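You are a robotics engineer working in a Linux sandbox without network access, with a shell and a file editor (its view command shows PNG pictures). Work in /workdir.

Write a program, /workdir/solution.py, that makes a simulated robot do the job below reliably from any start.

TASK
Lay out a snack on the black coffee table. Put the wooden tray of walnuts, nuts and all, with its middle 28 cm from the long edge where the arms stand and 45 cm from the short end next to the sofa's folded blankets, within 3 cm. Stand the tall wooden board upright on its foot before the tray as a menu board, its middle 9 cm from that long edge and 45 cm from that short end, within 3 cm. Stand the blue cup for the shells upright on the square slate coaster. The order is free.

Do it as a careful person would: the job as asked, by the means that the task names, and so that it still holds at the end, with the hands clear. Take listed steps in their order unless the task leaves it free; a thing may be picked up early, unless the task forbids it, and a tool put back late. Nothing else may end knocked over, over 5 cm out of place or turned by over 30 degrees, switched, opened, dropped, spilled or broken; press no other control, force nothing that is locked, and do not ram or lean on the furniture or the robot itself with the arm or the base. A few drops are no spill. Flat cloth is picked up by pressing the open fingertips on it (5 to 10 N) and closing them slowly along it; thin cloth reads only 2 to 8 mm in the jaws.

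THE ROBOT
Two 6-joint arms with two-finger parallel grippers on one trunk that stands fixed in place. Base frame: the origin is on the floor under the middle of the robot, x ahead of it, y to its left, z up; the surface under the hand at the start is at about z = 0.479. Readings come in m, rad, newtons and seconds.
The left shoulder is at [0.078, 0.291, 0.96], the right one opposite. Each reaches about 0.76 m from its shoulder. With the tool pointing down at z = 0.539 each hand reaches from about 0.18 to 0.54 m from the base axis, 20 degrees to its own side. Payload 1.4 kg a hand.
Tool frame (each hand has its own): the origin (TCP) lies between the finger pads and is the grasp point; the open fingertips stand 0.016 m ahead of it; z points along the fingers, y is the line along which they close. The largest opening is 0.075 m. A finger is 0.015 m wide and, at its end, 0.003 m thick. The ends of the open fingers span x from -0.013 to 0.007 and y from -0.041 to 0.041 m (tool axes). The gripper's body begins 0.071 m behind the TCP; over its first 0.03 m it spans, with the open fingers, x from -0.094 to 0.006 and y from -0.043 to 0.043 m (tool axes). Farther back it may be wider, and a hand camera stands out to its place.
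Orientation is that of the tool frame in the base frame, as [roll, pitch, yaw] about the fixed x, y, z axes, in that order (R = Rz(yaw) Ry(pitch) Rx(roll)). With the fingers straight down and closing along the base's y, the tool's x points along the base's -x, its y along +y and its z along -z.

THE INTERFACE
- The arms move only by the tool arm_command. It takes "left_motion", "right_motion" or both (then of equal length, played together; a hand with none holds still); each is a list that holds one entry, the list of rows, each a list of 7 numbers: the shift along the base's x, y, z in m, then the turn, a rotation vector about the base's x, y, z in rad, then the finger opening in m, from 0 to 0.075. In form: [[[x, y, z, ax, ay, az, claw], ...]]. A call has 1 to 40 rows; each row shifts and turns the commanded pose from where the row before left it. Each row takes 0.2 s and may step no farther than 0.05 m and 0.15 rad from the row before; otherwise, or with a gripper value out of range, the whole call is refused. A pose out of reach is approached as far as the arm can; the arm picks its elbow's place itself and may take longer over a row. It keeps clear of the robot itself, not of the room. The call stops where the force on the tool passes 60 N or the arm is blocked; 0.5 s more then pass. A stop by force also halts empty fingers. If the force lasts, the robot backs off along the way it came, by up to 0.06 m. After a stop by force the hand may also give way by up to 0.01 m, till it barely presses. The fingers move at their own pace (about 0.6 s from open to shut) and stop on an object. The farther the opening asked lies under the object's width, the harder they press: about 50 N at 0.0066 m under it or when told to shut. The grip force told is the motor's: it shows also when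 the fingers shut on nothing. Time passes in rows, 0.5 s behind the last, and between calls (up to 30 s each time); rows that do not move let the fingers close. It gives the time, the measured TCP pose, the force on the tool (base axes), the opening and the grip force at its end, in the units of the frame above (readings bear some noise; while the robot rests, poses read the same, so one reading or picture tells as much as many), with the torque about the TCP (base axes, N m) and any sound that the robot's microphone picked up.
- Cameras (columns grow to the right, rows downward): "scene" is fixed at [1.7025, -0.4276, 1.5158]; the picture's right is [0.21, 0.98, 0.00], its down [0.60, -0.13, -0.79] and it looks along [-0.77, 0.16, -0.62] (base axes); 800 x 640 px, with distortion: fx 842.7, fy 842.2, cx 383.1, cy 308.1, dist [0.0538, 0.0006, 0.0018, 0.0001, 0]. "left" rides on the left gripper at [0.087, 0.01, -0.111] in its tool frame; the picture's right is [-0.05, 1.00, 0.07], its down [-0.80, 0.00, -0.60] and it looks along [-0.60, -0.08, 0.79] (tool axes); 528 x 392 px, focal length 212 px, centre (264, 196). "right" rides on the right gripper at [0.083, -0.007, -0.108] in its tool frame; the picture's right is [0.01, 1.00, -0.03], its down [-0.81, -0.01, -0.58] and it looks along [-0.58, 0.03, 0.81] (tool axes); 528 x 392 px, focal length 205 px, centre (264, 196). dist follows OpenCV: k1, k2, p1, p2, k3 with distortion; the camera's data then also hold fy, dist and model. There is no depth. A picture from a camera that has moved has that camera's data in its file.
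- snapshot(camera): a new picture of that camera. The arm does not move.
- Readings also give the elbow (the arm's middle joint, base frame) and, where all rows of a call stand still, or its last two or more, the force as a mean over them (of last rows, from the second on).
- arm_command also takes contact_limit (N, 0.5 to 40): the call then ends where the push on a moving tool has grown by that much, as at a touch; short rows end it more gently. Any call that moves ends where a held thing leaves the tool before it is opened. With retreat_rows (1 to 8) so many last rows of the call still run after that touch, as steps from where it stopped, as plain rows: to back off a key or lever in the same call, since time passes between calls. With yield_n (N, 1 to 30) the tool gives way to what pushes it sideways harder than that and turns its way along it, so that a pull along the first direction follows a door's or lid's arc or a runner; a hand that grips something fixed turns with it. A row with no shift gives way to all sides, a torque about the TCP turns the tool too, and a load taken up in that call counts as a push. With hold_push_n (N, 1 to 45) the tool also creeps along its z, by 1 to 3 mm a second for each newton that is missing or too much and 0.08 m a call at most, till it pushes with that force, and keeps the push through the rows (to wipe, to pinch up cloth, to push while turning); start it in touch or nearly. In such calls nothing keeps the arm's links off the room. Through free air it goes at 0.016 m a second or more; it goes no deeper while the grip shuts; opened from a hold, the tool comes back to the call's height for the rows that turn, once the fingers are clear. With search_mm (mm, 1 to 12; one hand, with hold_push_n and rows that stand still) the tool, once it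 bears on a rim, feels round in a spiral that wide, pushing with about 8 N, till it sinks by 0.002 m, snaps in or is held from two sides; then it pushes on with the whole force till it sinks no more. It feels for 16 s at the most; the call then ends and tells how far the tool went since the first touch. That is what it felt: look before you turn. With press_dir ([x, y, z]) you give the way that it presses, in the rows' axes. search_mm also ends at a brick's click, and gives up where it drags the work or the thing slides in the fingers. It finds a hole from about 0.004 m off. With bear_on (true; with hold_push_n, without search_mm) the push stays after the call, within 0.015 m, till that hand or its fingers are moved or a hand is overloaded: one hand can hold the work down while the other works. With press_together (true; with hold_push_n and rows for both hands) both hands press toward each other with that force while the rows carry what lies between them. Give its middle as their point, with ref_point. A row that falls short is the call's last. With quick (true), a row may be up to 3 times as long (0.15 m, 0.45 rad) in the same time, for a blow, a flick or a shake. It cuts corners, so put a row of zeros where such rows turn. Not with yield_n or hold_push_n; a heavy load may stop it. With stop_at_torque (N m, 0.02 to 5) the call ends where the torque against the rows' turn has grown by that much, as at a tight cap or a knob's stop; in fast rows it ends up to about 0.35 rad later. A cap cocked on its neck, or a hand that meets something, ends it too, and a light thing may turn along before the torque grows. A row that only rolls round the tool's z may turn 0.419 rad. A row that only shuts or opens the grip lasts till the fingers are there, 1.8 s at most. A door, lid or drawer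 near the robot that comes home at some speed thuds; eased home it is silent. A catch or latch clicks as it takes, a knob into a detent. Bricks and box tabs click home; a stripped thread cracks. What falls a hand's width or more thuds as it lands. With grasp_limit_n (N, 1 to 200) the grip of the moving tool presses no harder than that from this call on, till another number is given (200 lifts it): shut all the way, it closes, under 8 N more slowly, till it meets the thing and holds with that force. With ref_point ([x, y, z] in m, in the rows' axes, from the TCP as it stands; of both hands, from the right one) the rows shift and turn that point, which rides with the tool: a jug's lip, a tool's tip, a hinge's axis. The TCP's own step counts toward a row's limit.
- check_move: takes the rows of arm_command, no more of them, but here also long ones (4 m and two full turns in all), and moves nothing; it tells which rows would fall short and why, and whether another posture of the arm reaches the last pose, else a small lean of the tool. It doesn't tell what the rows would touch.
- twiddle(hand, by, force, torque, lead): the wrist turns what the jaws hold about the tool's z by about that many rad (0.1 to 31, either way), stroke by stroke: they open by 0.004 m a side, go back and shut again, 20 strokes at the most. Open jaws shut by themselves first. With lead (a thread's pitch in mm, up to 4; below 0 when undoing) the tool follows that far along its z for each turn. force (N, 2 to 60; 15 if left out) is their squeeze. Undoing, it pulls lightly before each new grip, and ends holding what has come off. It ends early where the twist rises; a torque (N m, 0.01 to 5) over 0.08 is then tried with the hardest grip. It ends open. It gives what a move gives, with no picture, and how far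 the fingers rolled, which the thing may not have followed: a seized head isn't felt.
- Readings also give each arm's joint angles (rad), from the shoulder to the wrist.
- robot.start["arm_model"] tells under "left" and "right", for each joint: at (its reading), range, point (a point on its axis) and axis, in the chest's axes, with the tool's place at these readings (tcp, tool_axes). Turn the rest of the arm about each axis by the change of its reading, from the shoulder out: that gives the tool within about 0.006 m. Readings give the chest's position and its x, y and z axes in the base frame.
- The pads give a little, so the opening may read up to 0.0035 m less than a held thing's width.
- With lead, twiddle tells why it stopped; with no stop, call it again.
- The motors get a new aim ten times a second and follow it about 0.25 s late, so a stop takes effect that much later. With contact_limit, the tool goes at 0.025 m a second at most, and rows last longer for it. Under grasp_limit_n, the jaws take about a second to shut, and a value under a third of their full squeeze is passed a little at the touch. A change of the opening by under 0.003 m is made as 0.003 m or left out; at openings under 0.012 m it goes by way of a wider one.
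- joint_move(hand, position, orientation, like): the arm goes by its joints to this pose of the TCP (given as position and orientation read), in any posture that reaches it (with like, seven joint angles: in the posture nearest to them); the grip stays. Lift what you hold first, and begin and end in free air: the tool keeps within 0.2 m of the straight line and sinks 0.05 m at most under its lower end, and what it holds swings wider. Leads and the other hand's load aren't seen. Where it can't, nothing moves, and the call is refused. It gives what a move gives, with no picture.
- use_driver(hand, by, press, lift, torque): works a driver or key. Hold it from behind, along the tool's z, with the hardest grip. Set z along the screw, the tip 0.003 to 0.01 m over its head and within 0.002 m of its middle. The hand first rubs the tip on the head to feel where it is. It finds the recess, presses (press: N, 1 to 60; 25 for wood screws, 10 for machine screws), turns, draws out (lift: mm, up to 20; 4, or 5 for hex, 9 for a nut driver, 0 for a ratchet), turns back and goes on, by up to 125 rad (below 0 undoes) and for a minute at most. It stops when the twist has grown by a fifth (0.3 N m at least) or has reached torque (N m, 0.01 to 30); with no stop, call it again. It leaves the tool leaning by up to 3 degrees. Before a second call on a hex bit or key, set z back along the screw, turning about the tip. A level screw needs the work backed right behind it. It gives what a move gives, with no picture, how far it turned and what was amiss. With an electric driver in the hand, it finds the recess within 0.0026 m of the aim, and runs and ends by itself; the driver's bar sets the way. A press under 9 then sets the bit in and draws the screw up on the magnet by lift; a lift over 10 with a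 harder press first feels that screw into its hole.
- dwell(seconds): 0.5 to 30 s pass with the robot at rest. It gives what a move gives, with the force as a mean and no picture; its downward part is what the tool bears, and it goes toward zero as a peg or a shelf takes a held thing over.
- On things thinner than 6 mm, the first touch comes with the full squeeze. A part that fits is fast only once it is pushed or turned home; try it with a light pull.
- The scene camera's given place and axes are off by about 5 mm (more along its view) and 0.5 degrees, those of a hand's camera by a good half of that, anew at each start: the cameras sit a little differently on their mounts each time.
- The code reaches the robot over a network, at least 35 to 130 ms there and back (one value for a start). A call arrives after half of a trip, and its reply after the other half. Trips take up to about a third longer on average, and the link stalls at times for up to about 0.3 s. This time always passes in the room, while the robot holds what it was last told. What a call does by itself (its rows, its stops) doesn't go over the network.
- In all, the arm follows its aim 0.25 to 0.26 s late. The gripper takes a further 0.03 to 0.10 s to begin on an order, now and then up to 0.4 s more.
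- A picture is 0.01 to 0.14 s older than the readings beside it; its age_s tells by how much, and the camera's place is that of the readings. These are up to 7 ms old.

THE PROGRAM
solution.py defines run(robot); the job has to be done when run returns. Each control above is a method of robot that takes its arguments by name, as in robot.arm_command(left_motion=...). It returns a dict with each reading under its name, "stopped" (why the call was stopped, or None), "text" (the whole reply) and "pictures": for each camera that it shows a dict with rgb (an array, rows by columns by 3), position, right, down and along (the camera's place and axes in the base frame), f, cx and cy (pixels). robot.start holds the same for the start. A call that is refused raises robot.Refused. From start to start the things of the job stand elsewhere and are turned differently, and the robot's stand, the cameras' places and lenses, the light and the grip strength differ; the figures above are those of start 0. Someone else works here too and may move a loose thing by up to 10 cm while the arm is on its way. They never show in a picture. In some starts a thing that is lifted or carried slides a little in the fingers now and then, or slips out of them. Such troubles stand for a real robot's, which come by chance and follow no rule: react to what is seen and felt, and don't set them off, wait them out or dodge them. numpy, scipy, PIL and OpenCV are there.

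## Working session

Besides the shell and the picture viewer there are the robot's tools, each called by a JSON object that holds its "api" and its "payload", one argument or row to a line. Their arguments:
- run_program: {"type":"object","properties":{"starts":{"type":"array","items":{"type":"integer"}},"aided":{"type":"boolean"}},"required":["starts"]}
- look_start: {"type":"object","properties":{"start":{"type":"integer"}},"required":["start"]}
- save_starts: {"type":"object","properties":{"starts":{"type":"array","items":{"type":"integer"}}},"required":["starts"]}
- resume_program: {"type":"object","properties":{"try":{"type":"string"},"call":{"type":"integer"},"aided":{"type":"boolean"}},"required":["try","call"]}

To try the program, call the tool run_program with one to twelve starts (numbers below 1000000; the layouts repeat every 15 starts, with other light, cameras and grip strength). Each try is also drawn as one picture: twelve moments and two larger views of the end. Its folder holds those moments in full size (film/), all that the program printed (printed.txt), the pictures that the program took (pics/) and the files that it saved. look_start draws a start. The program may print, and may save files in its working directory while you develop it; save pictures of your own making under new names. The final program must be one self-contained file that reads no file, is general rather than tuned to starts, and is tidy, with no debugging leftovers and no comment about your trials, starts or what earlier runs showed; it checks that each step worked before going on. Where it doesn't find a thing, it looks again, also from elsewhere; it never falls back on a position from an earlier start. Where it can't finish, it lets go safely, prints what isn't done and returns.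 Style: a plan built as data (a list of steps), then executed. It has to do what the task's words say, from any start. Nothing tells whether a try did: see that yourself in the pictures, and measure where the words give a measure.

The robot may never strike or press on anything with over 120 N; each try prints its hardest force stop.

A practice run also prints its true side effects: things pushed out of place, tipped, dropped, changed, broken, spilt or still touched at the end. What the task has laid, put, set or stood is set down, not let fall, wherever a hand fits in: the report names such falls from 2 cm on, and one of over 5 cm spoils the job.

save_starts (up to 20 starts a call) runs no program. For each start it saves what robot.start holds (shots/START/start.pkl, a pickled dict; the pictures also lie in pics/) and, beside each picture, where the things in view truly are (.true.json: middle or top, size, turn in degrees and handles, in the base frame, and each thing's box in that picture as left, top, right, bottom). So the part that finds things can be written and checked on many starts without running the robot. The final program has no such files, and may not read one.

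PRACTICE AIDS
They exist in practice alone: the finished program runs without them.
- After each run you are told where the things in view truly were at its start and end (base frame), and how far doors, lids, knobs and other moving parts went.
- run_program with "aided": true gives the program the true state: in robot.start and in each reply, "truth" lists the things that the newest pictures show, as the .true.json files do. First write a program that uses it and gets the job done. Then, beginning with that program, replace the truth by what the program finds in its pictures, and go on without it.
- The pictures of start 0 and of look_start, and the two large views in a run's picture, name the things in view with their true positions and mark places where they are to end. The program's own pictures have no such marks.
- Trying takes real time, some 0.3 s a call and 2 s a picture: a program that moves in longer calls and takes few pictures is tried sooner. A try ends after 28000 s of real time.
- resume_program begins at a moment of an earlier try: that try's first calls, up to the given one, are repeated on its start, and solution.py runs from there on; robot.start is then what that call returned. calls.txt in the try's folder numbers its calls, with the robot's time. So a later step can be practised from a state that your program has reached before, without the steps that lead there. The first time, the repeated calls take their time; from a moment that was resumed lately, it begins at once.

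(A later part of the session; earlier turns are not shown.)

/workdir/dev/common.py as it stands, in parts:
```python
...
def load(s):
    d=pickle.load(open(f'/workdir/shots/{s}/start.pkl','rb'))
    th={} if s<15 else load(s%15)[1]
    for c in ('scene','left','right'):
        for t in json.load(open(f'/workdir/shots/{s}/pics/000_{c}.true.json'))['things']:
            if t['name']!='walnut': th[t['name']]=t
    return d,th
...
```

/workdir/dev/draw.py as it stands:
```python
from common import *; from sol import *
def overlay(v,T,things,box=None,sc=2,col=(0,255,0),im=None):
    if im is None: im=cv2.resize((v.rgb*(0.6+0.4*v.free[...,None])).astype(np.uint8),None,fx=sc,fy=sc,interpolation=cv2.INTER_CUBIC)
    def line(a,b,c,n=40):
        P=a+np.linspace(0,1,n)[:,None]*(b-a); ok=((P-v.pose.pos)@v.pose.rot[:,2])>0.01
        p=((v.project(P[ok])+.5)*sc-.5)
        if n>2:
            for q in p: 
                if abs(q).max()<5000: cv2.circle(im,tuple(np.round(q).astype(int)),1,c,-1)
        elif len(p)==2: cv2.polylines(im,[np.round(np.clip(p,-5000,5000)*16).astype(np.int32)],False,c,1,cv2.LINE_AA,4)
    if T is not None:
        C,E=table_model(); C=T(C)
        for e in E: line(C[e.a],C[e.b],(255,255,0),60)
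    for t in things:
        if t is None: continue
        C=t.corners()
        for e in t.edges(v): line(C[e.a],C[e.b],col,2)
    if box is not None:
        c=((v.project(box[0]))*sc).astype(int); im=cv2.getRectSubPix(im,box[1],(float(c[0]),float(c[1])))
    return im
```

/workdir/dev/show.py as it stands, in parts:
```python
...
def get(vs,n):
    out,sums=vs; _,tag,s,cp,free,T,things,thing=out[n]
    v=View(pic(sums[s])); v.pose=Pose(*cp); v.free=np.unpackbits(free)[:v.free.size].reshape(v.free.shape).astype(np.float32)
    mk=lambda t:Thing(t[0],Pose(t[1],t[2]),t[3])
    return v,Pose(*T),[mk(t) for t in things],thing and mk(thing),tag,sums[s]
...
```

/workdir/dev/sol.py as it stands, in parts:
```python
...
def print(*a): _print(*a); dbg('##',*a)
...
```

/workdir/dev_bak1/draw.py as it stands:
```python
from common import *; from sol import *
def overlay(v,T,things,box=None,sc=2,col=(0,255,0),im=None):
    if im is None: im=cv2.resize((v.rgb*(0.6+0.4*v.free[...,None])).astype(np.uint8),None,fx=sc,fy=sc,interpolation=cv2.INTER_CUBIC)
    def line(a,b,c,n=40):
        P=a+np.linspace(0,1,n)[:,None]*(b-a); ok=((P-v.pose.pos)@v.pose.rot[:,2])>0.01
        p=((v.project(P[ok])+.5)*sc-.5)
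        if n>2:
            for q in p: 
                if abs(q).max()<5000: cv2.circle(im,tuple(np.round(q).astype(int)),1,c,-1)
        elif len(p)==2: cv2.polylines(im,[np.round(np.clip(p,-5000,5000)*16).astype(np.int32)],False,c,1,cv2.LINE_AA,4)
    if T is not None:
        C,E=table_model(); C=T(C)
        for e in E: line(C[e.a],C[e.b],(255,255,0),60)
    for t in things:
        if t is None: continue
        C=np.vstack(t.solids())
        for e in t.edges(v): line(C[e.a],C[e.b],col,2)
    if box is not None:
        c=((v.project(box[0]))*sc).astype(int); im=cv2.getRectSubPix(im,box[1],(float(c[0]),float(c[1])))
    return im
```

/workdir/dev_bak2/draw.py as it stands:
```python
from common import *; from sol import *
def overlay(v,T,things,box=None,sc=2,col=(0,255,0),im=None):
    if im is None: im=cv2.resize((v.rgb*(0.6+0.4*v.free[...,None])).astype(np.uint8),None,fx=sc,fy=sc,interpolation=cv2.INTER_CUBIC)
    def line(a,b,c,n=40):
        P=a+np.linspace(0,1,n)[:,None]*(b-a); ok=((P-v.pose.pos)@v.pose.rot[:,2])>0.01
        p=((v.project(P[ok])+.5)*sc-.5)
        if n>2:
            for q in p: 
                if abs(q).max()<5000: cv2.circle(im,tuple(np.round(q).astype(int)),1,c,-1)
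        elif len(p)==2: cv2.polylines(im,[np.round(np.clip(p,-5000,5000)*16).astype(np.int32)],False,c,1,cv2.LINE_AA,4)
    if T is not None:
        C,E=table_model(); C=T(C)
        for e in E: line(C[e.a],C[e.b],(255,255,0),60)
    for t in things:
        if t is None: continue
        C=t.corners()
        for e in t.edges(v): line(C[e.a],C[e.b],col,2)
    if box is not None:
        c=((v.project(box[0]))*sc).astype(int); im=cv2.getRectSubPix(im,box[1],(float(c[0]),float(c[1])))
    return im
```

```bash
cd /workdir && cat dev/show.py | head -40; python3 dev/show.py 015_start12 74 77 2>&1 | tail -3; python3 - <<'E'
import json,glob
for s in range(15):
    t=json.load(open(glob.glob(f'/workdir/shots/{s}/pics/*scene*.true.json')[0]))
    t=t if isinstance(t,list) else t.get('things',t)
    d={x['name']:x for x in t}
    c=d['slate coaster'];T=d.get('coffee table top')
    print(s,c['yaw'],T and T['yaw'], [round(1000*(a-b)) for a,b in zip(d['stoneware cup']['centre'],c['centre'])])
E
```

```text
import sys,glob,os,pickle
from draw import *
from PIL import Image
def views(run):
    run=sorted(glob.glob(f'/workdir/runs/{run}*'))[0]
    out={}
    with open(run+'/views.pkl','rb') as f:
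        while True:
            try: r=pickle.load(f); out[r[0]]=r
            except EOFError: break
    cache=run+'/sums.pkl'
    if os.path.exists(cache): sums=pickle.load(open(cache,'rb'))
    else:
        sums={int(np.array(Image.open(p).convert('RGB')).astype(int).sum()):p for p in sorted(glob.glob(run+'/pics/*.png'))}
        try: pickle.dump(sums,open(cache,'wb'))
        except Exception: pass
    return out,sums
def pic(p):
    j=json.load(open(p[:-4]+'.json')); j['rgb']=np.array(Image.open(p).convert('RGB')); return j
def get(vs,n):
    out,sums=vs; _,tag,s,cp,free,T,things,thing=out[n]
    v=View(pic(sums[s])); v.pose=Pose(*cp); v.free=np.unpackbits(free)[:v.free.size].reshape(v.free.shape).astype(np.float32)
    mk=lambda t:Thing(t[0],Pose(t[1],t[2]),t[3])
    return v,Pose(*T),[mk(t) for t in things],thing and mk(thing),tag,sums[s]
if __name__=='__main__':
    vs=views(sys.argv[1]); ims=[]
    for n in sys.argv[2:]:
        v,T,things,thing,tag,p=get(vs,int(n))
        scene=v.rgb.shape[1]>600
        im=overlay(v,T,things,sc=1.5)
        if thing: im=overlay(v,None,[thing],sc=1.5,col=(255,0,255),im=im)
        if scene:
            c=(v.project(T((-0.15,0.05,0.1)))*1.5); im=cv2.getRectSubPix(im,(792,588),(float(c[0]),float(c[1])))
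        cv2.putText(im,f'{n} {tag} {os.path.basename(p)}',(5,15),0,.5,(255,255,255),1); ims.append(im)
    if len(ims)>1 and len(ims)%2: ims.append(0*ims[0])
    save('show.png',np.vstack([np.hstack(ims[i:i+2]) for i in range(0,len(ims),2)]))
0 108.0 -90.0 [-73, -171, 42]
1 38.0 -93.0 [-44, -163, 40]
2 65.0 -94.0 [-69, -135, 40]
3 -75.0 -94.0 [82, -169, 40]
4 91.0 -96.0 [-58, -108, 39]
5 -103.0 -84.0 [-37, -126, 39]
6 60.0 -89.0 [-49, -156, 40]
7 -5.0 -92.0 [59, -162, 42]
8 42.0 -84.0 [52, -161, 40]
9 10.0 -87.0 [-40, -202, 40]
10 -141.0 -88.0 [-18, -151, 41]
11 -7.0 -88.0 [-66, -129, 41]
12 -87.0 -95.0 [-136, -110, 40]
13 -177.0 -92.0 [5, -162, 41]
14 52.0 -92.0 [-99, -172, 39]
```

View /workdir/view/show.png

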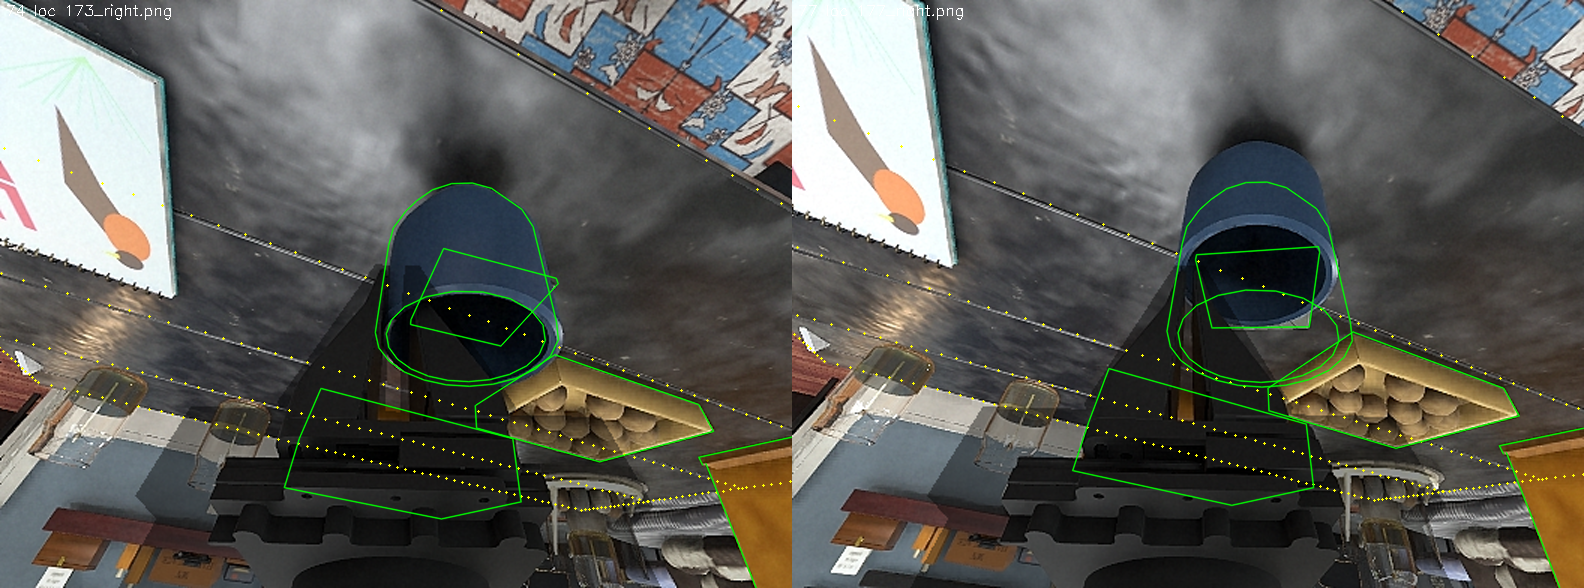

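```bash
cd /workdir/dev && cat p1_base.py ed.py t_plan.py; grep -n "TABLE_HALF\b.*=\|LEG_OVERHANG.*=" p*.py; grep -h "found coaster" ../runs/01[2345]*/dbg.txt | sort | uniq | cut -c1-50
```

```text
"""Lays out a snack on the coffee table: the nut tray, the menu board and the cup for the shells.

The scene camera finds the table and the things on it by fitting their outlines. The hand cameras
tell where the fingers truly are before each grasp and each set-down.
"""
import contextlib
import copy
import itertools
from dataclasses import dataclass, replace

import cv2
import numpy as np
from scipy import ndimage
from scipy.spatial.transform import Rotation

UP = np.array([0.0, 0.0, 1.0])
DEG = np.pi / 180

TABLE_HALF = np.array([0.355, 0.6])     # half the top, across and along
TABLE_SEAMS = (-0.1775, 0.0, 0.1775)    # joints between its planks
LEG_OVERHANG = 0.005                    # the legs' tops stand out beyond the planks
TABLE_Z_ROUGHLY = 0.48


# ---------------------------------------------------------------- geometry

def turn(vector):
    return Rotation.from_rotvec(vector).as_matrix()


def turn_vector(matrix):
    return Rotation.from_matrix(matrix).as_rotvec()


def wrap(angle, period=2 * np.pi):
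    return (angle + period / 2) % period - period / 2


def ramp(value, low, high):
    return np.clip((value - low) / (high - low), 0.0, 1.0)


def length(vectors):
    return np.linalg.norm(vectors, axis=-1)


class Pose:
    """A rigid motion. `pose(points)` maps points out of its frame, `a @ b` chains two."""

    def __init__(self, pos=(0.0, 0.0, 0.0), rot=np.eye(3)):
        self.pos = np.array(pos, float)
        self.rot = np.array(rot, float)

    @staticmethod
    def level(x, y, z, yaw):
        return Pose((x, y, z), turn(UP * yaw))

    def __call__(self, points):
        return np.asarray(points) @ self.rot.T + self.pos

    def __matmul__(self, other):
        return Pose(self(other.pos), self.rot @ other.rot)

    def inverse(self):
        return Pose(-self.pos @ self.rot, self.rot.T)

    def shifted(self, by):
        return Pose(self.pos + by, self.rot)

    def toward(self, other, share):
        rot = turn(share * turn_vector(other.rot @ self.rot.T)) @ self.rot
        return Pose(self.pos + share * (other.pos - self.pos), rot)

    def gap(self, other):
        """Distance and angle to another pose."""
        return length(other.pos - self.pos), length(turn_vector(other.rot @ self.rot.T))

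    @property
    def yaw(self):
        return np.arctan2(self.rot[1, 0], self.rot[0, 0])

    @property
    def tilt(self):
        return np.arccos(np.clip(self.rot[2, 2], -1, 1))


def nudge(six, pivot):
    """The motion that turns by six[3:] about the pivot and then shifts by six[:3]."""
    rot = turn(six[3:6])
    return Pose(pivot - rot @ pivot + six[:3], rot)


def sub(f,*pairs):
    s=open(f).read()
    for a,b in zip(pairs[::2],pairs[1::2]):
        assert s.count(a)==1,(f,a,s.count(a))
        s=s.replace(a,b)
    open(f,'w').write(s)
def between(f,a,b,new):
    s=open(f).read(); assert s.count(a)==1,(f,a,s.count(a)); i=s.index(a); j=s.index(b,i) if b else len(s)
    open(f,'w').write(s[:i]+new+s[j:])
from common import *; import sol; from sol import *; import time
TT=pickle.load(open('tables.pkl','rb')); L=[]
sol.dbg=lambda *a: L.append(a)
sol.dbg_view=lambda *a:0
class R: pass
def setup(s):
    d,th=load(s); r=R(); r.start=d; arms=[Arm(r,'right'),Arm(r,'left')]; room=Room(r,arms); room.table,lev=TT[s]
    room.search(View(d['pictures']['scene']).moved(lev))
    for a in arms: room.locate(a,a.first_view)
    return room
if __name__=='__main__':
  for s in range(15,30):
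    room=setup(s); out=''
    for st in PLAN:
        for k in range(4):
            if st.done(room): break
            t=time.time(); L.clear(); c=next_transfer(room,st,[])
            if not c: out+=' NONE'; break
            sv,g,pl,stop=c; Planner(room,sv.name).path(g.arm,g.pose,pl)
            out+='\n   %s %s %s stop=%d g=%s pitch %d lee %s cost %s t%.1f %s'%(sv.name,g.arm.side,(1000*room.table.inverse()(pl.pos))[:2].round(),stop,(1000*g.pose.pos[:2]).round(),180.1-g.pose.tilt/DEG,[int(g.arm.posture(g.arm.reading(p@g.pose))[0]*1000) for p in (room.things[sv.name].pose,pl)],[round(float(x[1]),1) for x in L if x[0] in('direct','stopover')],time.time()-t,np.round(L[-1][2:],2).tolist()) if sv.name=='tray' or L[0][1]>1.5 or L[-1][3]>1 else ''
            room.things[sv.name]=room.things[sv.name].at(pl)
    sol._print(s%15,out[1:])
p1_base.py:19:TABLE_HALF = np.array([0.355, 0.6])     # half the top, across and along
p1_base.py:21:LEG_OVERHANG = 0.005                    # the legs' tops stand out beyond the planks
found coaster [-195.3  -57.     0. ] [93.1 93.1  5
found coaster [-195.8  -56.8    0. ] [93.2 93.2  6
found coaster [-196.4  -55.9    0. ] [92.9 92.9  5
found coaster [-196.6  -54.     0. ] [92.8 92.8  5
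found coaster [-197.3  -53.6    0. ] [92.8 92.8  5
found coaster [-216.4  -96.9    0. ] [94.3 94.3  6
found coaster [-219.1  -71.     0. ] [93.1 93.1  5
found coaster [-222.3  -28.7    0. ] [93.1 93.1  5
found coaster [-227.7  -20.5    0. ] [92.9 92.9  5
found coaster [-228.7  -21.6    0. ] [92.9 92.9  5
found coaster [-228.9  -21.7    0. ] [92.1 92.1  5
found coaster [-232.7  -45.5    0. ] [91.7 91.7  5
found coaster [-232.8  -45.5    0. ] [91.7 91.7  5
found coaster [-232.9  -45.5    0. ] [91.7 91.7  5
found coaster [-235.4 -125.9    0. ] [91.8 91.8  5
found coaster [-253.7  -71.     0. ] [92.1 92.1  5
found coaster [-255.5  -52.1    0. ] [91.5 91.5  5
found coaster [-262.   -67.8    0. ] [94.5 94.5  6
found coaster [-269.   -40.2    0. ] [93.1 93.1  5
found coaster [-312.3  -85.4    0. ] [92.1 92.1  5
found coaster [-314.9  -88.7    0. ] [90.8 90.8  5
found coaster [-315.   -86.3    0. ] [92.3 92.3  5
found coaster [-315.   -88.7    0. ] [90.8 90.8  5
```

```bash
cd /workdir/dev && cat p2_view.py p3_things.py
```

```text
# ---------------------------------------------------------------- pictures

class View:
    """A picture together with the camera that took it."""

    def __init__(self, picture):
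        self.rgb = np.ascontiguousarray(picture["rgb"], np.uint8)
        axes = np.column_stack([picture[key] for key in ("right", "down", "along")])
        self.pose = Pose(picture["position"], Rotation.from_matrix(axes).as_matrix())
        self.focal = np.array([picture["f"], picture.get("fy", picture["f"])], float)
        self.centre = np.array([picture["cx"], picture["cy"]], float) - 0.5
        self.dist = np.array(picture.get("dist", np.zeros(5)), float)
        self.free = np.ones(self.rgb.shape[:2], np.float32)     # 0 where the robot hides the room

        smooth = cv2.GaussianBlur(self.rgb.astype(np.float32), (0, 0), 0.7)
        self.tone = np.sqrt(smooth + 4)
        balanced = self._balanced(smooth)
        hue, sat, val = cv2.split(cv2.cvtColor(balanced, cv2.COLOR_RGB2HSV))
        chroma = sat * val
        red, green, blue = cv2.split(np.log(balanced + 12))
        self.green = green - 0.35 * red - 0.65 * blue
        slope = length(np.concatenate(np.gradient(self.tone, axis=(0, 1)), 2))
        slope = cv2.medianBlur(np.clip(100 * slope, 0, 255).astype(np.uint8), 9)
        self.patterned = ramp(slope.astype(np.float32), 22, 42)
        grey = np.maximum(ramp(sat, 0.3, 0.14), ramp(chroma, 14, 7))
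        self.colour = {
            "wood": ramp(abs(wrap(hue - 30, 360)), 34, 24) * ramp(sat, 0.2, 0.38) * ramp(chroma, 10, 22),
            "blue": ramp(abs(hue - 212), 40, 25) * ramp(sat, 0.24, 0.4) * ramp(chroma, 7, 16),
            "slate": ramp(sat, 0.4, 0.28) * ramp(val, 25, 45),
            "grey": grey,
            "plain": grey * (1 - self.patterned),
        }

    @staticmethod
    def _balanced(image):
        """Takes out the colour cast, judged by the many grey surfaces of the room."""
        pixels = image[::4, ::4].reshape(-1, 3)
        logs = np.log(pixels[(pixels.min(1) > 25) & (pixels.max(1) < 230)])
        if len(logs) < 100:
            return image
        tints = logs - logs.mean(1, keepdims=True)
        cast = np.zeros(3)
        for width in (0.15, 0.1, 0.07, 0.05, 0.04):
            weight = np.exp(-0.5 * (length(tints - cast) / width) ** 2) + 1e-9
            cast = weight @ tints / weight.sum()
        return (image * np.exp(-cast)).astype(np.float32)

    def moved(self, motion):
        view = copy.copy(self)
        view.pose = motion @ self.pose
        return view

    def project(self, points):
        local = (np.asarray(points) - self.pose.pos) @ self.pose.rot
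        depth = np.maximum(local[..., 2], 1e-3)
        x, y = local[..., 0] / depth, local[..., 1] / depth
        if self.dist.any():
            k1, k2, p1, p2, k3 = self.dist
            r2 = np.minimum(x * x + y * y, 2.0)
            radial = 1 + r2 * (k1 + r2 * (k2 + r2 * k3))
            x, y = (x * radial + 2 * p1 * x * y + p2 * (r2 + 2 * x * x),
                    y * radial + 2 * p2 * x * y + p1 * (r2 + 2 * y * y))
        return np.stack([x, y], -1) * self.focal + self.centre

    @staticmethod
    def at(image, pixels):
        """The image's values at a 2-D array of pixel places; 0 outside it."""
        places = np.clip(pixels, -1e4, 1e4).astype(np.float32)
        return cv2.remap(image, places, None, cv2.INTER_LINEAR, borderMode=cv2.BORDER_CONSTANT)

    def plan(self, frame, us, vs, height=0.0):
        """Pixel places of a level grid in the given frame: the picture as seen from above."""
        u, v = np.meshgrid(us, vs, indexing="ij")
        return self.project(frame(np.stack([u, v, np.full_like(u, height)], -1)))

    def outline(self, points):
        pixels = np.clip(self.project(points), -4000, 4000)
        return cv2.convexHull(np.round(pixels).astype(np.int32))

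    def without(self, solids):
        """The same view with what lies behind these convex solids marked as hidden."""
        view = copy.copy(self)
        view.free = self.free.copy()
        for points in solids:
            cv2.fillConvexPoly(view.free, self.outline(points), 0.0)
        return view


@dataclass
class Edge:
    """A straight edge between two corners of a model; what it bounds lies to its right."""
    a: int
    b: int
    look: str       # a colour, "table", "seam" (a thin line), "hollow" (darker within) or "crease" (any step)


def edge_evidence(view, pixels, normal, look, reach):
    """How well each place beside the pixels shows an edge: (offsets, evidence, is in sight)."""
    offsets = np.arange(-2 * reach - 6, 2 * reach + 7) / 2
    places = pixels[:, None] + offsets[:, None] * normal

    def beside(values, half_pixels):
        return values[:, 6 + half_pixels:len(offsets) - 6 + half_pixels]

    tone = view.at(view.tone, places)
    free = view.at(view.free, places) > 0.99
    free = beside(free, -4) & beside(free, 4)
    if look in ("seam", "table"):
        tone = ndimage.uniform_filter1d(tone, 5, axis=0, mode="nearest")
        grey = view.at(view.colour["grey"], places)
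    if look == "seam":
        light = tone.mean(2)
        step = np.maximum(np.minimum(beside(light, -4), beside(light, 4)) - beside(light, 0), 0)
        evidence = step / (step + 0.25) * beside(grey, -6) * beside(grey, 6)
    elif look == "table":
        step = length(beside(tone, 2) - beside(tone, -2))
        rough = length(beside(tone, -3) - beside(tone, -6))
        evidence = step / (step + 0.7 + 2 * rough) * beside(grey, -6)
    elif look == "hollow":
        step = np.maximum((beside(tone, 2) - beside(tone, -2)).mean(2), 0)
        evidence = step / (step + 0.6) * (0.4 + 0.6 * beside(view.at(view.colour["blue"], places), 2))
    else:
        step = length(beside(tone, 2) - beside(tone, -2))
        evidence = step / (step + 1.5)
        if look != "crease":
            colour = view.at(view.colour[look], places)
            evidence *= np.maximum(beside(colour, -3), beside(colour, -6))
            if look in ("wood", "blue"):
                evidence *= 1 - 0.7 * np.minimum(beside(colour, 3), beside(colour, 6))
    return offsets[6:-6], evidence * free, free[:, 2 * reach]


def match_edge(view, corners, edge, reach):
    """Finds the straight line in the picture, within `reach` pixels, that shows a model's edge.

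    Gives, for each sample along the edge that is in sight: its share of the way from a to b,
    the pixel found for it, the edge's normal and the evidence.
    """
    a, b = corners[edge.a], corners[edge.b]
    shares = np.linspace(0, 1, 100)
    pixels = view.project(a + shares[:, None] * (b - a))
    shown = np.all((pixels > 2) & (pixels < np.array(view.rgb.shape[1::-1]) - 3), axis=1)
    if shown.sum() < 2:
        return None
    shares, pixels = shares[shown], pixels[shown]
    way = length(pixels - pixels[0])
    if way[-1] < 1.5:
        return None
    count = int(np.clip(way[-1] / 3, 1, 120))
    along = (np.arange(count) + 0.5) / count
    shares = np.interp(along * way[-1], way, shares)
    dx, dy = (pixels[-1] - pixels[0]) / way[-1]
    normal = np.array([dy, -dx])
    pixels = view.project(a + shares[:, None] * (b - a))
    offsets, evidence, in_sight = edge_evidence(view, pixels, normal, edge.look, reach)
    if not in_sight.any():
        return None

    first, last = np.indices((len(offsets),) * 2).reshape(2, -1)
    gentle = abs(first - last) <= 0.4 * way[-1]
    lines = np.rint(first[gentle, None] + (last - first)[gentle, None] * along).astype(int)
    samples = np.arange(count)
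    favoured = evidence * np.exp(-0.5 * (offsets / (1.3 * reach)) ** 2)
    line = lines[favoured[samples, lines].sum(1).argmax()]
    near = np.clip(line[:, None] + np.arange(-2, 3), 0, len(offsets) - 1)
    peak = evidence[samples[:, None], near] ** 6 + 1e-12
    found = (peak * offsets[near]).sum(1) / peak.sum(1)
    return (shares[in_sight], (pixels + found[:, None] * normal)[in_sight],
            np.tile(normal, (in_sight.sum(), 1)), evidence[samples, line][in_sight])


def fit_edges(view, corners_at, edges_at, spread, reaches):
    """Fits a model to a picture. Its parameters start at zero and are trusted to within `spread`.

    corners_at(x) gives the model's corners and edges_at(x) the edges to be seen between them.
    Gives the parameters, the mean evidence along the fitted edges and the number of samples.
    """
    spread = np.asarray(spread, float)
    loose = np.flatnonzero(spread)
    x = np.zeros(len(spread))
    for reach in reaches:
        corners = corners_at(x)
        matches = [(edge, match_edge(view, corners, edge, reach)) for edge in edges_at(x)]
        matches = [(edge, match) for edge, match in matches if match]
        if not matches:
            return x, 0.0, 0
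        share, target, normal, evidence = map(np.concatenate, zip(*(m for _, m in matches)))
        a, b = np.repeat([(edge.a, edge.b) for edge, _ in matches], [len(m[0]) for _, m in matches], axis=0).T

        def misses(values):
            points = corners_at(values)
            points = points[a] + share[:, None] * (points[b] - points[a])
            return ((view.project(points) - target) * normal).sum(1)

        for tolerance in (reach, reach / 3, max(reach / 6, 0.7)):
            miss = misses(x)
            slopes = np.column_stack([(misses(x + 0.01 * step) - miss) / 0.01
                                      for step in np.diag(spread)[loose]])
            trust = 0.3 * evidence / (1 + (miss / tolerance) ** 2) ** 2
            weighted = slopes.T * trust
            x[loose] -= spread[loose] * np.linalg.solve(weighted @ slopes + np.eye(len(loose)),
                                                        weighted @ miss + x[loose] / spread[loose])
    return x, float(np.mean(evidence * np.exp(-0.5 * (misses(x) / 1.2) ** 2))), len(evidence)


# ---------------------------------------------------------------- the table

def table_model():
    """Corners and edges of the top. Table frame: x away from the robot, y toward the blankets."""
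    u, v = TABLE_HALF
    corners = [(-u, -v, 0), (-u, v, 0), (u, v, 0), (u, -v, 0)]
    edges = [Edge(k, (k + 1) % 4, "table") for k in range(4)]
    for seam in TABLE_SEAMS:
        edges.append(Edge(len(corners), len(corners) + 1, "seam"))
        corners += [(seam, -v, 0), (seam, v, 0)]
    return np.array(corners, float), edges


def table_middles(view, frame, axis):
    """Where along one axis of the frame the table's middle may lie: (score, offset), best first."""
    cell = 0.003
    offsets = np.arange(-TABLE_HALF[axis] - 0.3, TABLE_HALF[axis] + 0.3, cell)
    breadth = np.arange(-0.9, 0.9, 0.02) * TABLE_HALF[1 - axis]
    places = view.plan(frame, breadth, offsets).swapaxes(0, 1) if axis else view.plan(frame, offsets, breadth)
    tone = cv2.blur(view.at(view.tone, places), (7, 1))
    plain = view.at(view.colour["plain"], places)

    step = length(np.roll(tone, 1, 0) - np.roll(tone, -1, 0))
    step = ndimage.maximum_filter1d(step / (step + 1.0), 4, axis=0)
    band = ndimage.uniform_filter1d(plain, 13, axis=0, mode="nearest")
    before, after = np.roll(band, 9, 0), np.roll(band, -9, 0)
    half = round(TABLE_HALF[axis] / cell)
    middles = np.arange(half + 15, len(offsets) - half - 15)
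    score = ((step * after + 0.3 * (after - before)).mean(1)[middles - half]
             + (step * before + 0.3 * (before - after)).mean(1)[middles + half])
    if axis == 0:
        light = tone.mean(2)
        dip = np.maximum(np.minimum(np.roll(light, 2, 0), np.roll(light, -2, 0)) - light, 0)
        dip = (ndimage.maximum_filter1d(dip / (dip + 0.25), 4, axis=0) * before * after).mean(1)
        score += 2 * sum(dip[middles + round(seam / cell)] for seam in TABLE_SEAMS)
    peaks = np.flatnonzero(score == ndimage.maximum_filter1d(score, 9))
    return sorted(zip(score[peaks], offsets[middles[peaks]]), reverse=True)


def fit_table(view, guess, with_ends):
    """The table's pose, the view with its camera set level with the table, and the evidence."""
    corners, edges = table_model()
    if not with_ends:
        edges = [edge for edge in edges if corners[edge.a, 0] == corners[edge.b, 0]]

    def poses(x):
        table = Pose.level(*(guess.pos + x[:3]), guess.yaw + x[3])
        return table, nudge(np.array([0, 0, 0, x[4], x[5], 0]), view.pose.pos)

    def corners_at(x):
        table, levelling = poses(x)
        return (levelling.inverse() @ table)(corners)

    x, evidence, _ = fit_edges(view, corners_at, lambda x: edges,
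                               [0.05, 0.05, 0.015, 0.05, 0.01, 0.01], (6, 3, 2))
    table, levelling = poses(x)
    return table, view.moved(levelling), evidence


def find_table(view):
    """The table's pose and the levelled view, or None. The long lines come first, then the ends."""
    guesses = []
    for height in TABLE_Z_ROUGHLY + np.array([-0.03, -0.015, 0, 0.015, 0.03]):
        frames = [Pose.level(0.62, -0.1, height, yaw) for yaw in np.arange(-15, 16) * DEG]
        scored = [(score, frame @ Pose((u, 0, 0))) for frame in frames
                  for score, u in table_middles(view, frame, 0)[:2]]
        guesses += [guess for _, guess in sorted(scored, key=lambda pair: -pair[0])[:3]]
    strip, view, _ = max((fit_table(view, guess, with_ends=False) for guess in guesses), key=lambda fit: fit[2])

    results = []
    for _, v in table_middles(view, strip, 1)[:4]:
        for doubt in (-0.01, 0, 0.01):
            table, levelled, evidence = fit_table(view, strip @ Pose((0, v + doubt, 0)), with_ends=True)
            ends = [score for score, offset in table_middles(levelled, table, 1) if abs(offset) < 0.01]
            results.append((max(ends, default=0) + 6 * evidence, table, levelled))
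    find_table.dbg = results #DBG
    score, table, levelled = max(results, key=lambda result: result[0])
    return (table, levelled) if score > 2.0 else None


# ---------------------------------------------------------------- the things

@dataclass(frozen=True)
class Kind:
    colour: str
    size: tuple         # usual extent along the thing's x, y, z
    stretch: tuple      # how far its size may differ: as a whole, then along x, y, z
    period: float       # the turn after which it looks the same; 0 for a round thing


KINDS = {
    "box": Kind("wood", (0.251, 0.31, 0.085), (0.06, 0, 0, 0), np.pi),
    "tray": Kind("wood", (0.15, 0.2, 0.03), (0.004, 0, 0, 0), np.pi),
    "board": Kind("wood", (0.08, 0.222, 0.358), (0, 0.05, 0.05, 0.05), np.pi),
    "cup": Kind("blue", (0.077, 0.077, 0.087), (0.03, 0, 0, 0), 0),
    "coaster": Kind("slate", (0.094, 0.094, 0.006), (0.03, 0, 0, 0), np.pi / 2),
}

# Shapes, as shares of the thing's size.
CUP_PROFILE = ((0.31, 0.0), (0.42, 0.15), (0.495, 0.34), (0.47, 1.0))       # (radius, height)
CUP_MOUTH = 0.41                                                            # inner radius of the rim
BOARD_PROFILE = ((0.415, 0.0), (0.5, 0.555), (0.28, 1.0))                   # (half width, height)
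BOARD_HALF_THICKNESS = 0.118
BOARD_FOOT = (0.365, 0.03)                                                  # half length and height

TRAY_WALL = 0.006
NUT_RADIUS = 0.016
STRAY = 0.18        # how far from where it was last seen a thing is searched for


def block(half_x, half_y, low, high):
    return np.array([(x, y, z) for z in (low, high)
                     for x, y in ((-half_x, -half_y), (-half_x, half_y), (half_x, half_y), (half_x, -half_y))])


def ring(radius, height, count=20):
    angles = np.arange(count) * 2 * np.pi / count
    return np.column_stack([radius * np.cos(angles), radius * np.sin(angles), np.full(count, height)])


SOLIDS = {      # convex parts of each thing at unit size
    "box": [block(0.5, 0.5, 0, 1)],
    "tray": [block(0.5, 0.5, 0, 1)],
    "coaster": [block(0.5, 0.5, 0, 1)],
    "cup": [np.vstack([ring(radius, height) for radius, height in CUP_PROFILE])],
    "board": [np.vstack([block(BOARD_HALF_THICKNESS, half, z, z)[:4] for half, z in BOARD_PROFILE]),
              *(block(0.25 - BOARD_HALF_THICKNESS / 2, BOARD_FOOT[0], 0, BOARD_FOOT[1])
                + (side * (0.25 + BOARD_HALF_THICKNESS / 2), 0, 0) for side in (-1, 1))],
}
RIMS = {        # the look and the corners of an edge that shows on a thing's top, within its outline
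    "cup": ("hollow", ring(CUP_MOUTH, 1)[::-1]),
    "board": ("crease", SOLIDS["board"][0][-4:]),
}


@dataclass
class Thing:
    """A thing of the job. Its pose is that of the middle of its underside."""
    name: str
    pose: Pose
    size: np.ndarray
    evidence: float = 0.0

    @property
    def kind(self):
        return KINDS[self.name]

    @property
    def top(self):
        return self.pose(UP * self.size[2])

    def solids(self):
        return [self.pose(solid * self.size) for solid in SOLIDS[self.name]]

    def corners(self):
        rim = RIMS[self.name][1] if self.name in RIMS else np.empty((0, 3))
        return np.vstack([*self.solids(), self.pose(rim * self.size)])

    def at(self, pose):
        return replace(self, pose=pose)

    def distance(self, points):
        """How far the points lie outside it."""
        local = self.pose.inverse()(points)
        nearest = np.inf
        for solid in SOLIDS[self.name]:
            half = np.ptp(solid, axis=0) / 2 * self.size
            beyond = abs(local - solid.min(0) * self.size - half) - half
            if not self.kind.period:
                beyond = np.stack([length(local[..., :2]) - half[0], beyond[..., 2]], -1)
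            nearest = np.minimum(nearest, length(np.maximum(beyond, 0)) + np.minimum(beyond.max(-1), 0))
        return nearest

    def footprint(self):
        """Points round its outline as seen from above, in its own frame."""
        if not self.kind.period:
            return ring(0.5, 0, 12) * self.size
        rectangles = [block(*(abs(solid).max(0) * self.size)[:2], 0, 0)[:4] for solid in SOLIDS[self.name][:2]]
        return np.vstack([np.linspace(a, b, 1 + int(length(b - a) / 0.018), endpoint=False)
                          for corners in rectangles for a, b in zip(corners, np.roll(corners, -1, 0))])

    def varied(self, x):
        """Shifted by x[:3], turned by x[3:6] about its top and stretched by x[6:10]."""
        return replace(self, pose=nudge(x, self.top) @ self.pose, size=self.size * (1 + x[6] + x[7:10]))

    def edges(self, view, first=0):
        """The edges of its outline and rim in the view; its corners are numbered from `first` on."""
        pixels = [view.project(solid).astype(np.float32) for solid in self.solids()]
        hulls = [cv2.convexHull(points) for points in pixels]
        edges = []
        for points, own in zip(pixels, hulls):
            order = cv2.convexHull(points, returnPoints=False).ravel()
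            for a, b in zip(order, np.roll(order, -1)):
                probes = points[a] + np.array([[0.25], [0.75]]) * (points[b] - points[a])
                if not any(cv2.pointPolygonTest(hull, tuple(probe), True) > 0.5
                           for hull in hulls if hull is not own for probe in probes):
                    edges.append(Edge(first + a, first + b, self.kind.colour))
            first += len(points)
        look, rim = RIMS.get(self.name, (None, ()))
        return edges + [Edge(first + k, first + (k + 1) % len(rim), look) for k in range(len(rim))]


def border_probes(name):
    """Pairs of points just inside and just outside a thing's edges, in its own frame."""
    size, pairs = np.array(KINDS[name].size), []

    def add(point, outward, inset=0.007, outset=0.014):
        pairs.append((point - inset * np.array(outward), point + outset * np.array(outward)))

    def add_rectangle(corners, count, outset):
        for a, b in zip(corners, np.roll(corners, -1, 0)):
            for share in (np.arange(count) + 0.5) / count:
                add(a + share * (b - a), np.cross(UP, b - a) / length(b - a), outset / 2, outset)

    if name == "cup":
        for outward in ring(1, 0, 12):
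            for radius, height in CUP_PROFILE:
                add((radius * outward + UP * height) * size, outward)
    elif name == "board":
        add_rectangle(block(0.5, BOARD_FOOT[0], 0, BOARD_FOOT[1])[4:] * size, 3, 0.018)
        for z in (0.15, 0.35, 0.55, 0.75, 0.92):
            half = np.interp(z, *np.array(BOARD_PROFILE).T[::-1]) * size[1]
            for side, face in itertools.product((-1, 1), repeat=2):
                add(np.array([0, side * (half - 0.015), z * size[2]]), (0.8 * face, side, 0), 0, 0.035)
        for y in (-0.03, 0, 0.03):
            add(np.array([0, y, 0.92 * size[2]]), UP, 0, 0.08)
    else:
        add_rectangle(block(0.5, 0.5, 0.5, 0.5)[:4] * size, 6, 0.009 + size[2] / 3)
    return np.array(pairs)


def thing_guesses(view, table, name, near, count=6):
    """The poses on the table, near a place if one is given, at which the picture looks most like the thing."""
    kind, cell, pad = KINDS[name], 0.005, 50
    us, vs = (np.arange(-half - pad * cell, half + pad * cell, cell) for half in TABLE_HALF - 0.02)
    probes = border_probes(name)
    layers = np.dstack([view.colour[kind.colour], view.free,
                        14 * view.green + 0.35 * view.tone.mean(2), view.colour["grey"]])
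    plans = {z: cv2.split(view.at(layers, view.plan(table, us, vs, z))) for z in np.unique(probes[..., 2])}

    def beside(point, yaw):
        i, j = pad + np.rint((turn(UP * yaw) @ point)[:2] / cell).astype(int)
        return [layer[i:i + len(us) - 2 * pad, j:j + len(vs) - 2 * pad] for layer in plans[point[2]]]

    yaws = np.arange(0, max(kind.period, 0.01), 7.5 * DEG)
    scores = []
    for yaw in yaws:
        contrast = filled = 0
        for inner, outer in probes:
            (inside, free_in, tint_in, _), (outside, free_out, tint_out, grey) = beside(inner, yaw), beside(outer, yaw)
            step = np.clip(tint_in - tint_out, -0.6, 0.6) * grey / 0.6 if name == "coaster" else 1 - outside
            contrast = contrast + inside * step * free_in * free_out
            filled = filled + inside * free_in + 0.8 * (1 - free_in)
        scores.append(contrast / len(probes) * (filled / len(probes)) ** 3)
    best, best_yaw = np.max(scores, 0), yaws[np.argmax(scores, 0)]
    if near is not None:
        u, v, _ = table.inverse()(near)
        best *= np.hypot(us[pad:-pad, None] - u, vs[pad:-pad] - v) < STRAY
    peaks = np.argwhere((best == ndimage.maximum_filter(best, 7)) & (best > max(0.05, 0.5 * best.max())))
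    peaks = sorted(peaks, key=lambda peak: -best[tuple(peak)])[:count]
    return [Thing(name, table @ Pose.level(us[i + pad], vs[j + pad], 0, best_yaw[i, j]), np.array(kind.size),
                  best[i, j]) for i, j in peaks]


def fit_thing(view, thing, shift=(0.02, 0.02, 0), lean=0.0, yaw=0.15, resize=False, reaches=(7, 4, 2, 2)):
    """The thing with its outline fitted to the picture, and the evidence for it."""
    kind = thing.kind
    spread = [*shift, lean, lean, yaw * bool(kind.period), *np.multiply(kind.stretch, resize)]
    x, evidence, samples = fit_edges(view, lambda x: thing.varied(x).corners(),
                                     lambda x: thing.varied(x).edges(view), spread, reaches)
    thing = thing.varied(x)
    return replace(thing, evidence=evidence * min(1, samples / 15) * likeness(view, thing))


def share_in_sight(view, thing):
    inside = np.zeros_like(view.free)
    for solid in thing.solids():
        cv2.fillConvexPoly(inside, view.outline(solid), 1.0)
    return float((inside * view.free).sum() / (inside.sum() + 1))


def likeness(view, thing):
    """How much of what is in sight within the thing's outline has its colour, and its nuts if any."""
    inside = view.free - view.without(thing.solids()).free
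    share = (inside * view.colour[thing.kind.colour]).sum() / (inside.sum() + 20)
    if thing.name == "tray":
        share *= ramp((inside * view.patterned).sum() / (inside.sum() + 20), -0.1, 0.2)
    return float(share)


def find_thing(view, table, name, near=None):
    """Searches the table for a thing that stands on it; None if the picture shows none."""
    guesses = thing_guesses(view, table, name, near)
    if name == "box":
        guesses = [guess.varied(np.array([0, 0, 0, 0, 0, yaw, scale, 0, 0, 0]))
                   for guess in guesses[:3] for yaw in (0, np.pi / 2) for scale in (-0.05, 0.07)]
    fits = [(guess.evidence, fit_thing(view, guess, resize=True, reaches=(9, 6, 4, 2, 2))) for guess in guesses]
    find_thing.dbg = fits #DBG
    if not fits:
        return None
    contrast, thing = max(fits, key=lambda fit: fit[0] + 3 * fit[1].evidence)
    return thing if contrast > 0.1 and thing.evidence > 0.2 else None


def find_nuts(view, tray):
    """The places of the walnuts in the tray's frame, from a close picture of it."""
    cell = 0.002
    us, vs = (np.arange(-half, half, cell) for half in tray.size[:2] / 2 - TRAY_WALL - NUT_RADIUS + 0.004)
    places = np.stack([*np.meshgrid(us, vs, indexing="ij"), np.full((len(us), len(vs)), NUT_RADIUS + 0.005)], -1)
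    centres = tray.pose(places)
    sight = centres - view.pose.pos
    aside = np.cross(sight, view.pose.rot[:, 0])
    axes = [way / length(way)[..., None] for way in (aside, np.cross(sight, aside))]
    roundness = 0
    for cos, sin, _ in ring(1, 0, 24):
        pixels = [view.project(centres + radius * (cos * axes[0] + sin * axes[1]))
                  for radius in NUT_RADIUS + np.arange(-3, 4) * 0.0008]
        tones = np.array([view.at(view.tone, circle) for circle in pixels])
        step = length(tones[2:] - tones[:-2]).max(0) * view.at(view.free, pixels[-1])
        roundness = roundness + step / (step + 0.6)
    nuts, enough = [], 0.84 * roundness.max()
    while roundness.max() > enough:
        nuts.append(places.reshape(-1, 3)[roundness.argmax()])
        roundness[length(places - nuts[-1]) < 1.6 * NUT_RADIUS] = 0
    return np.reshape(nuts, (-1, 3))
```

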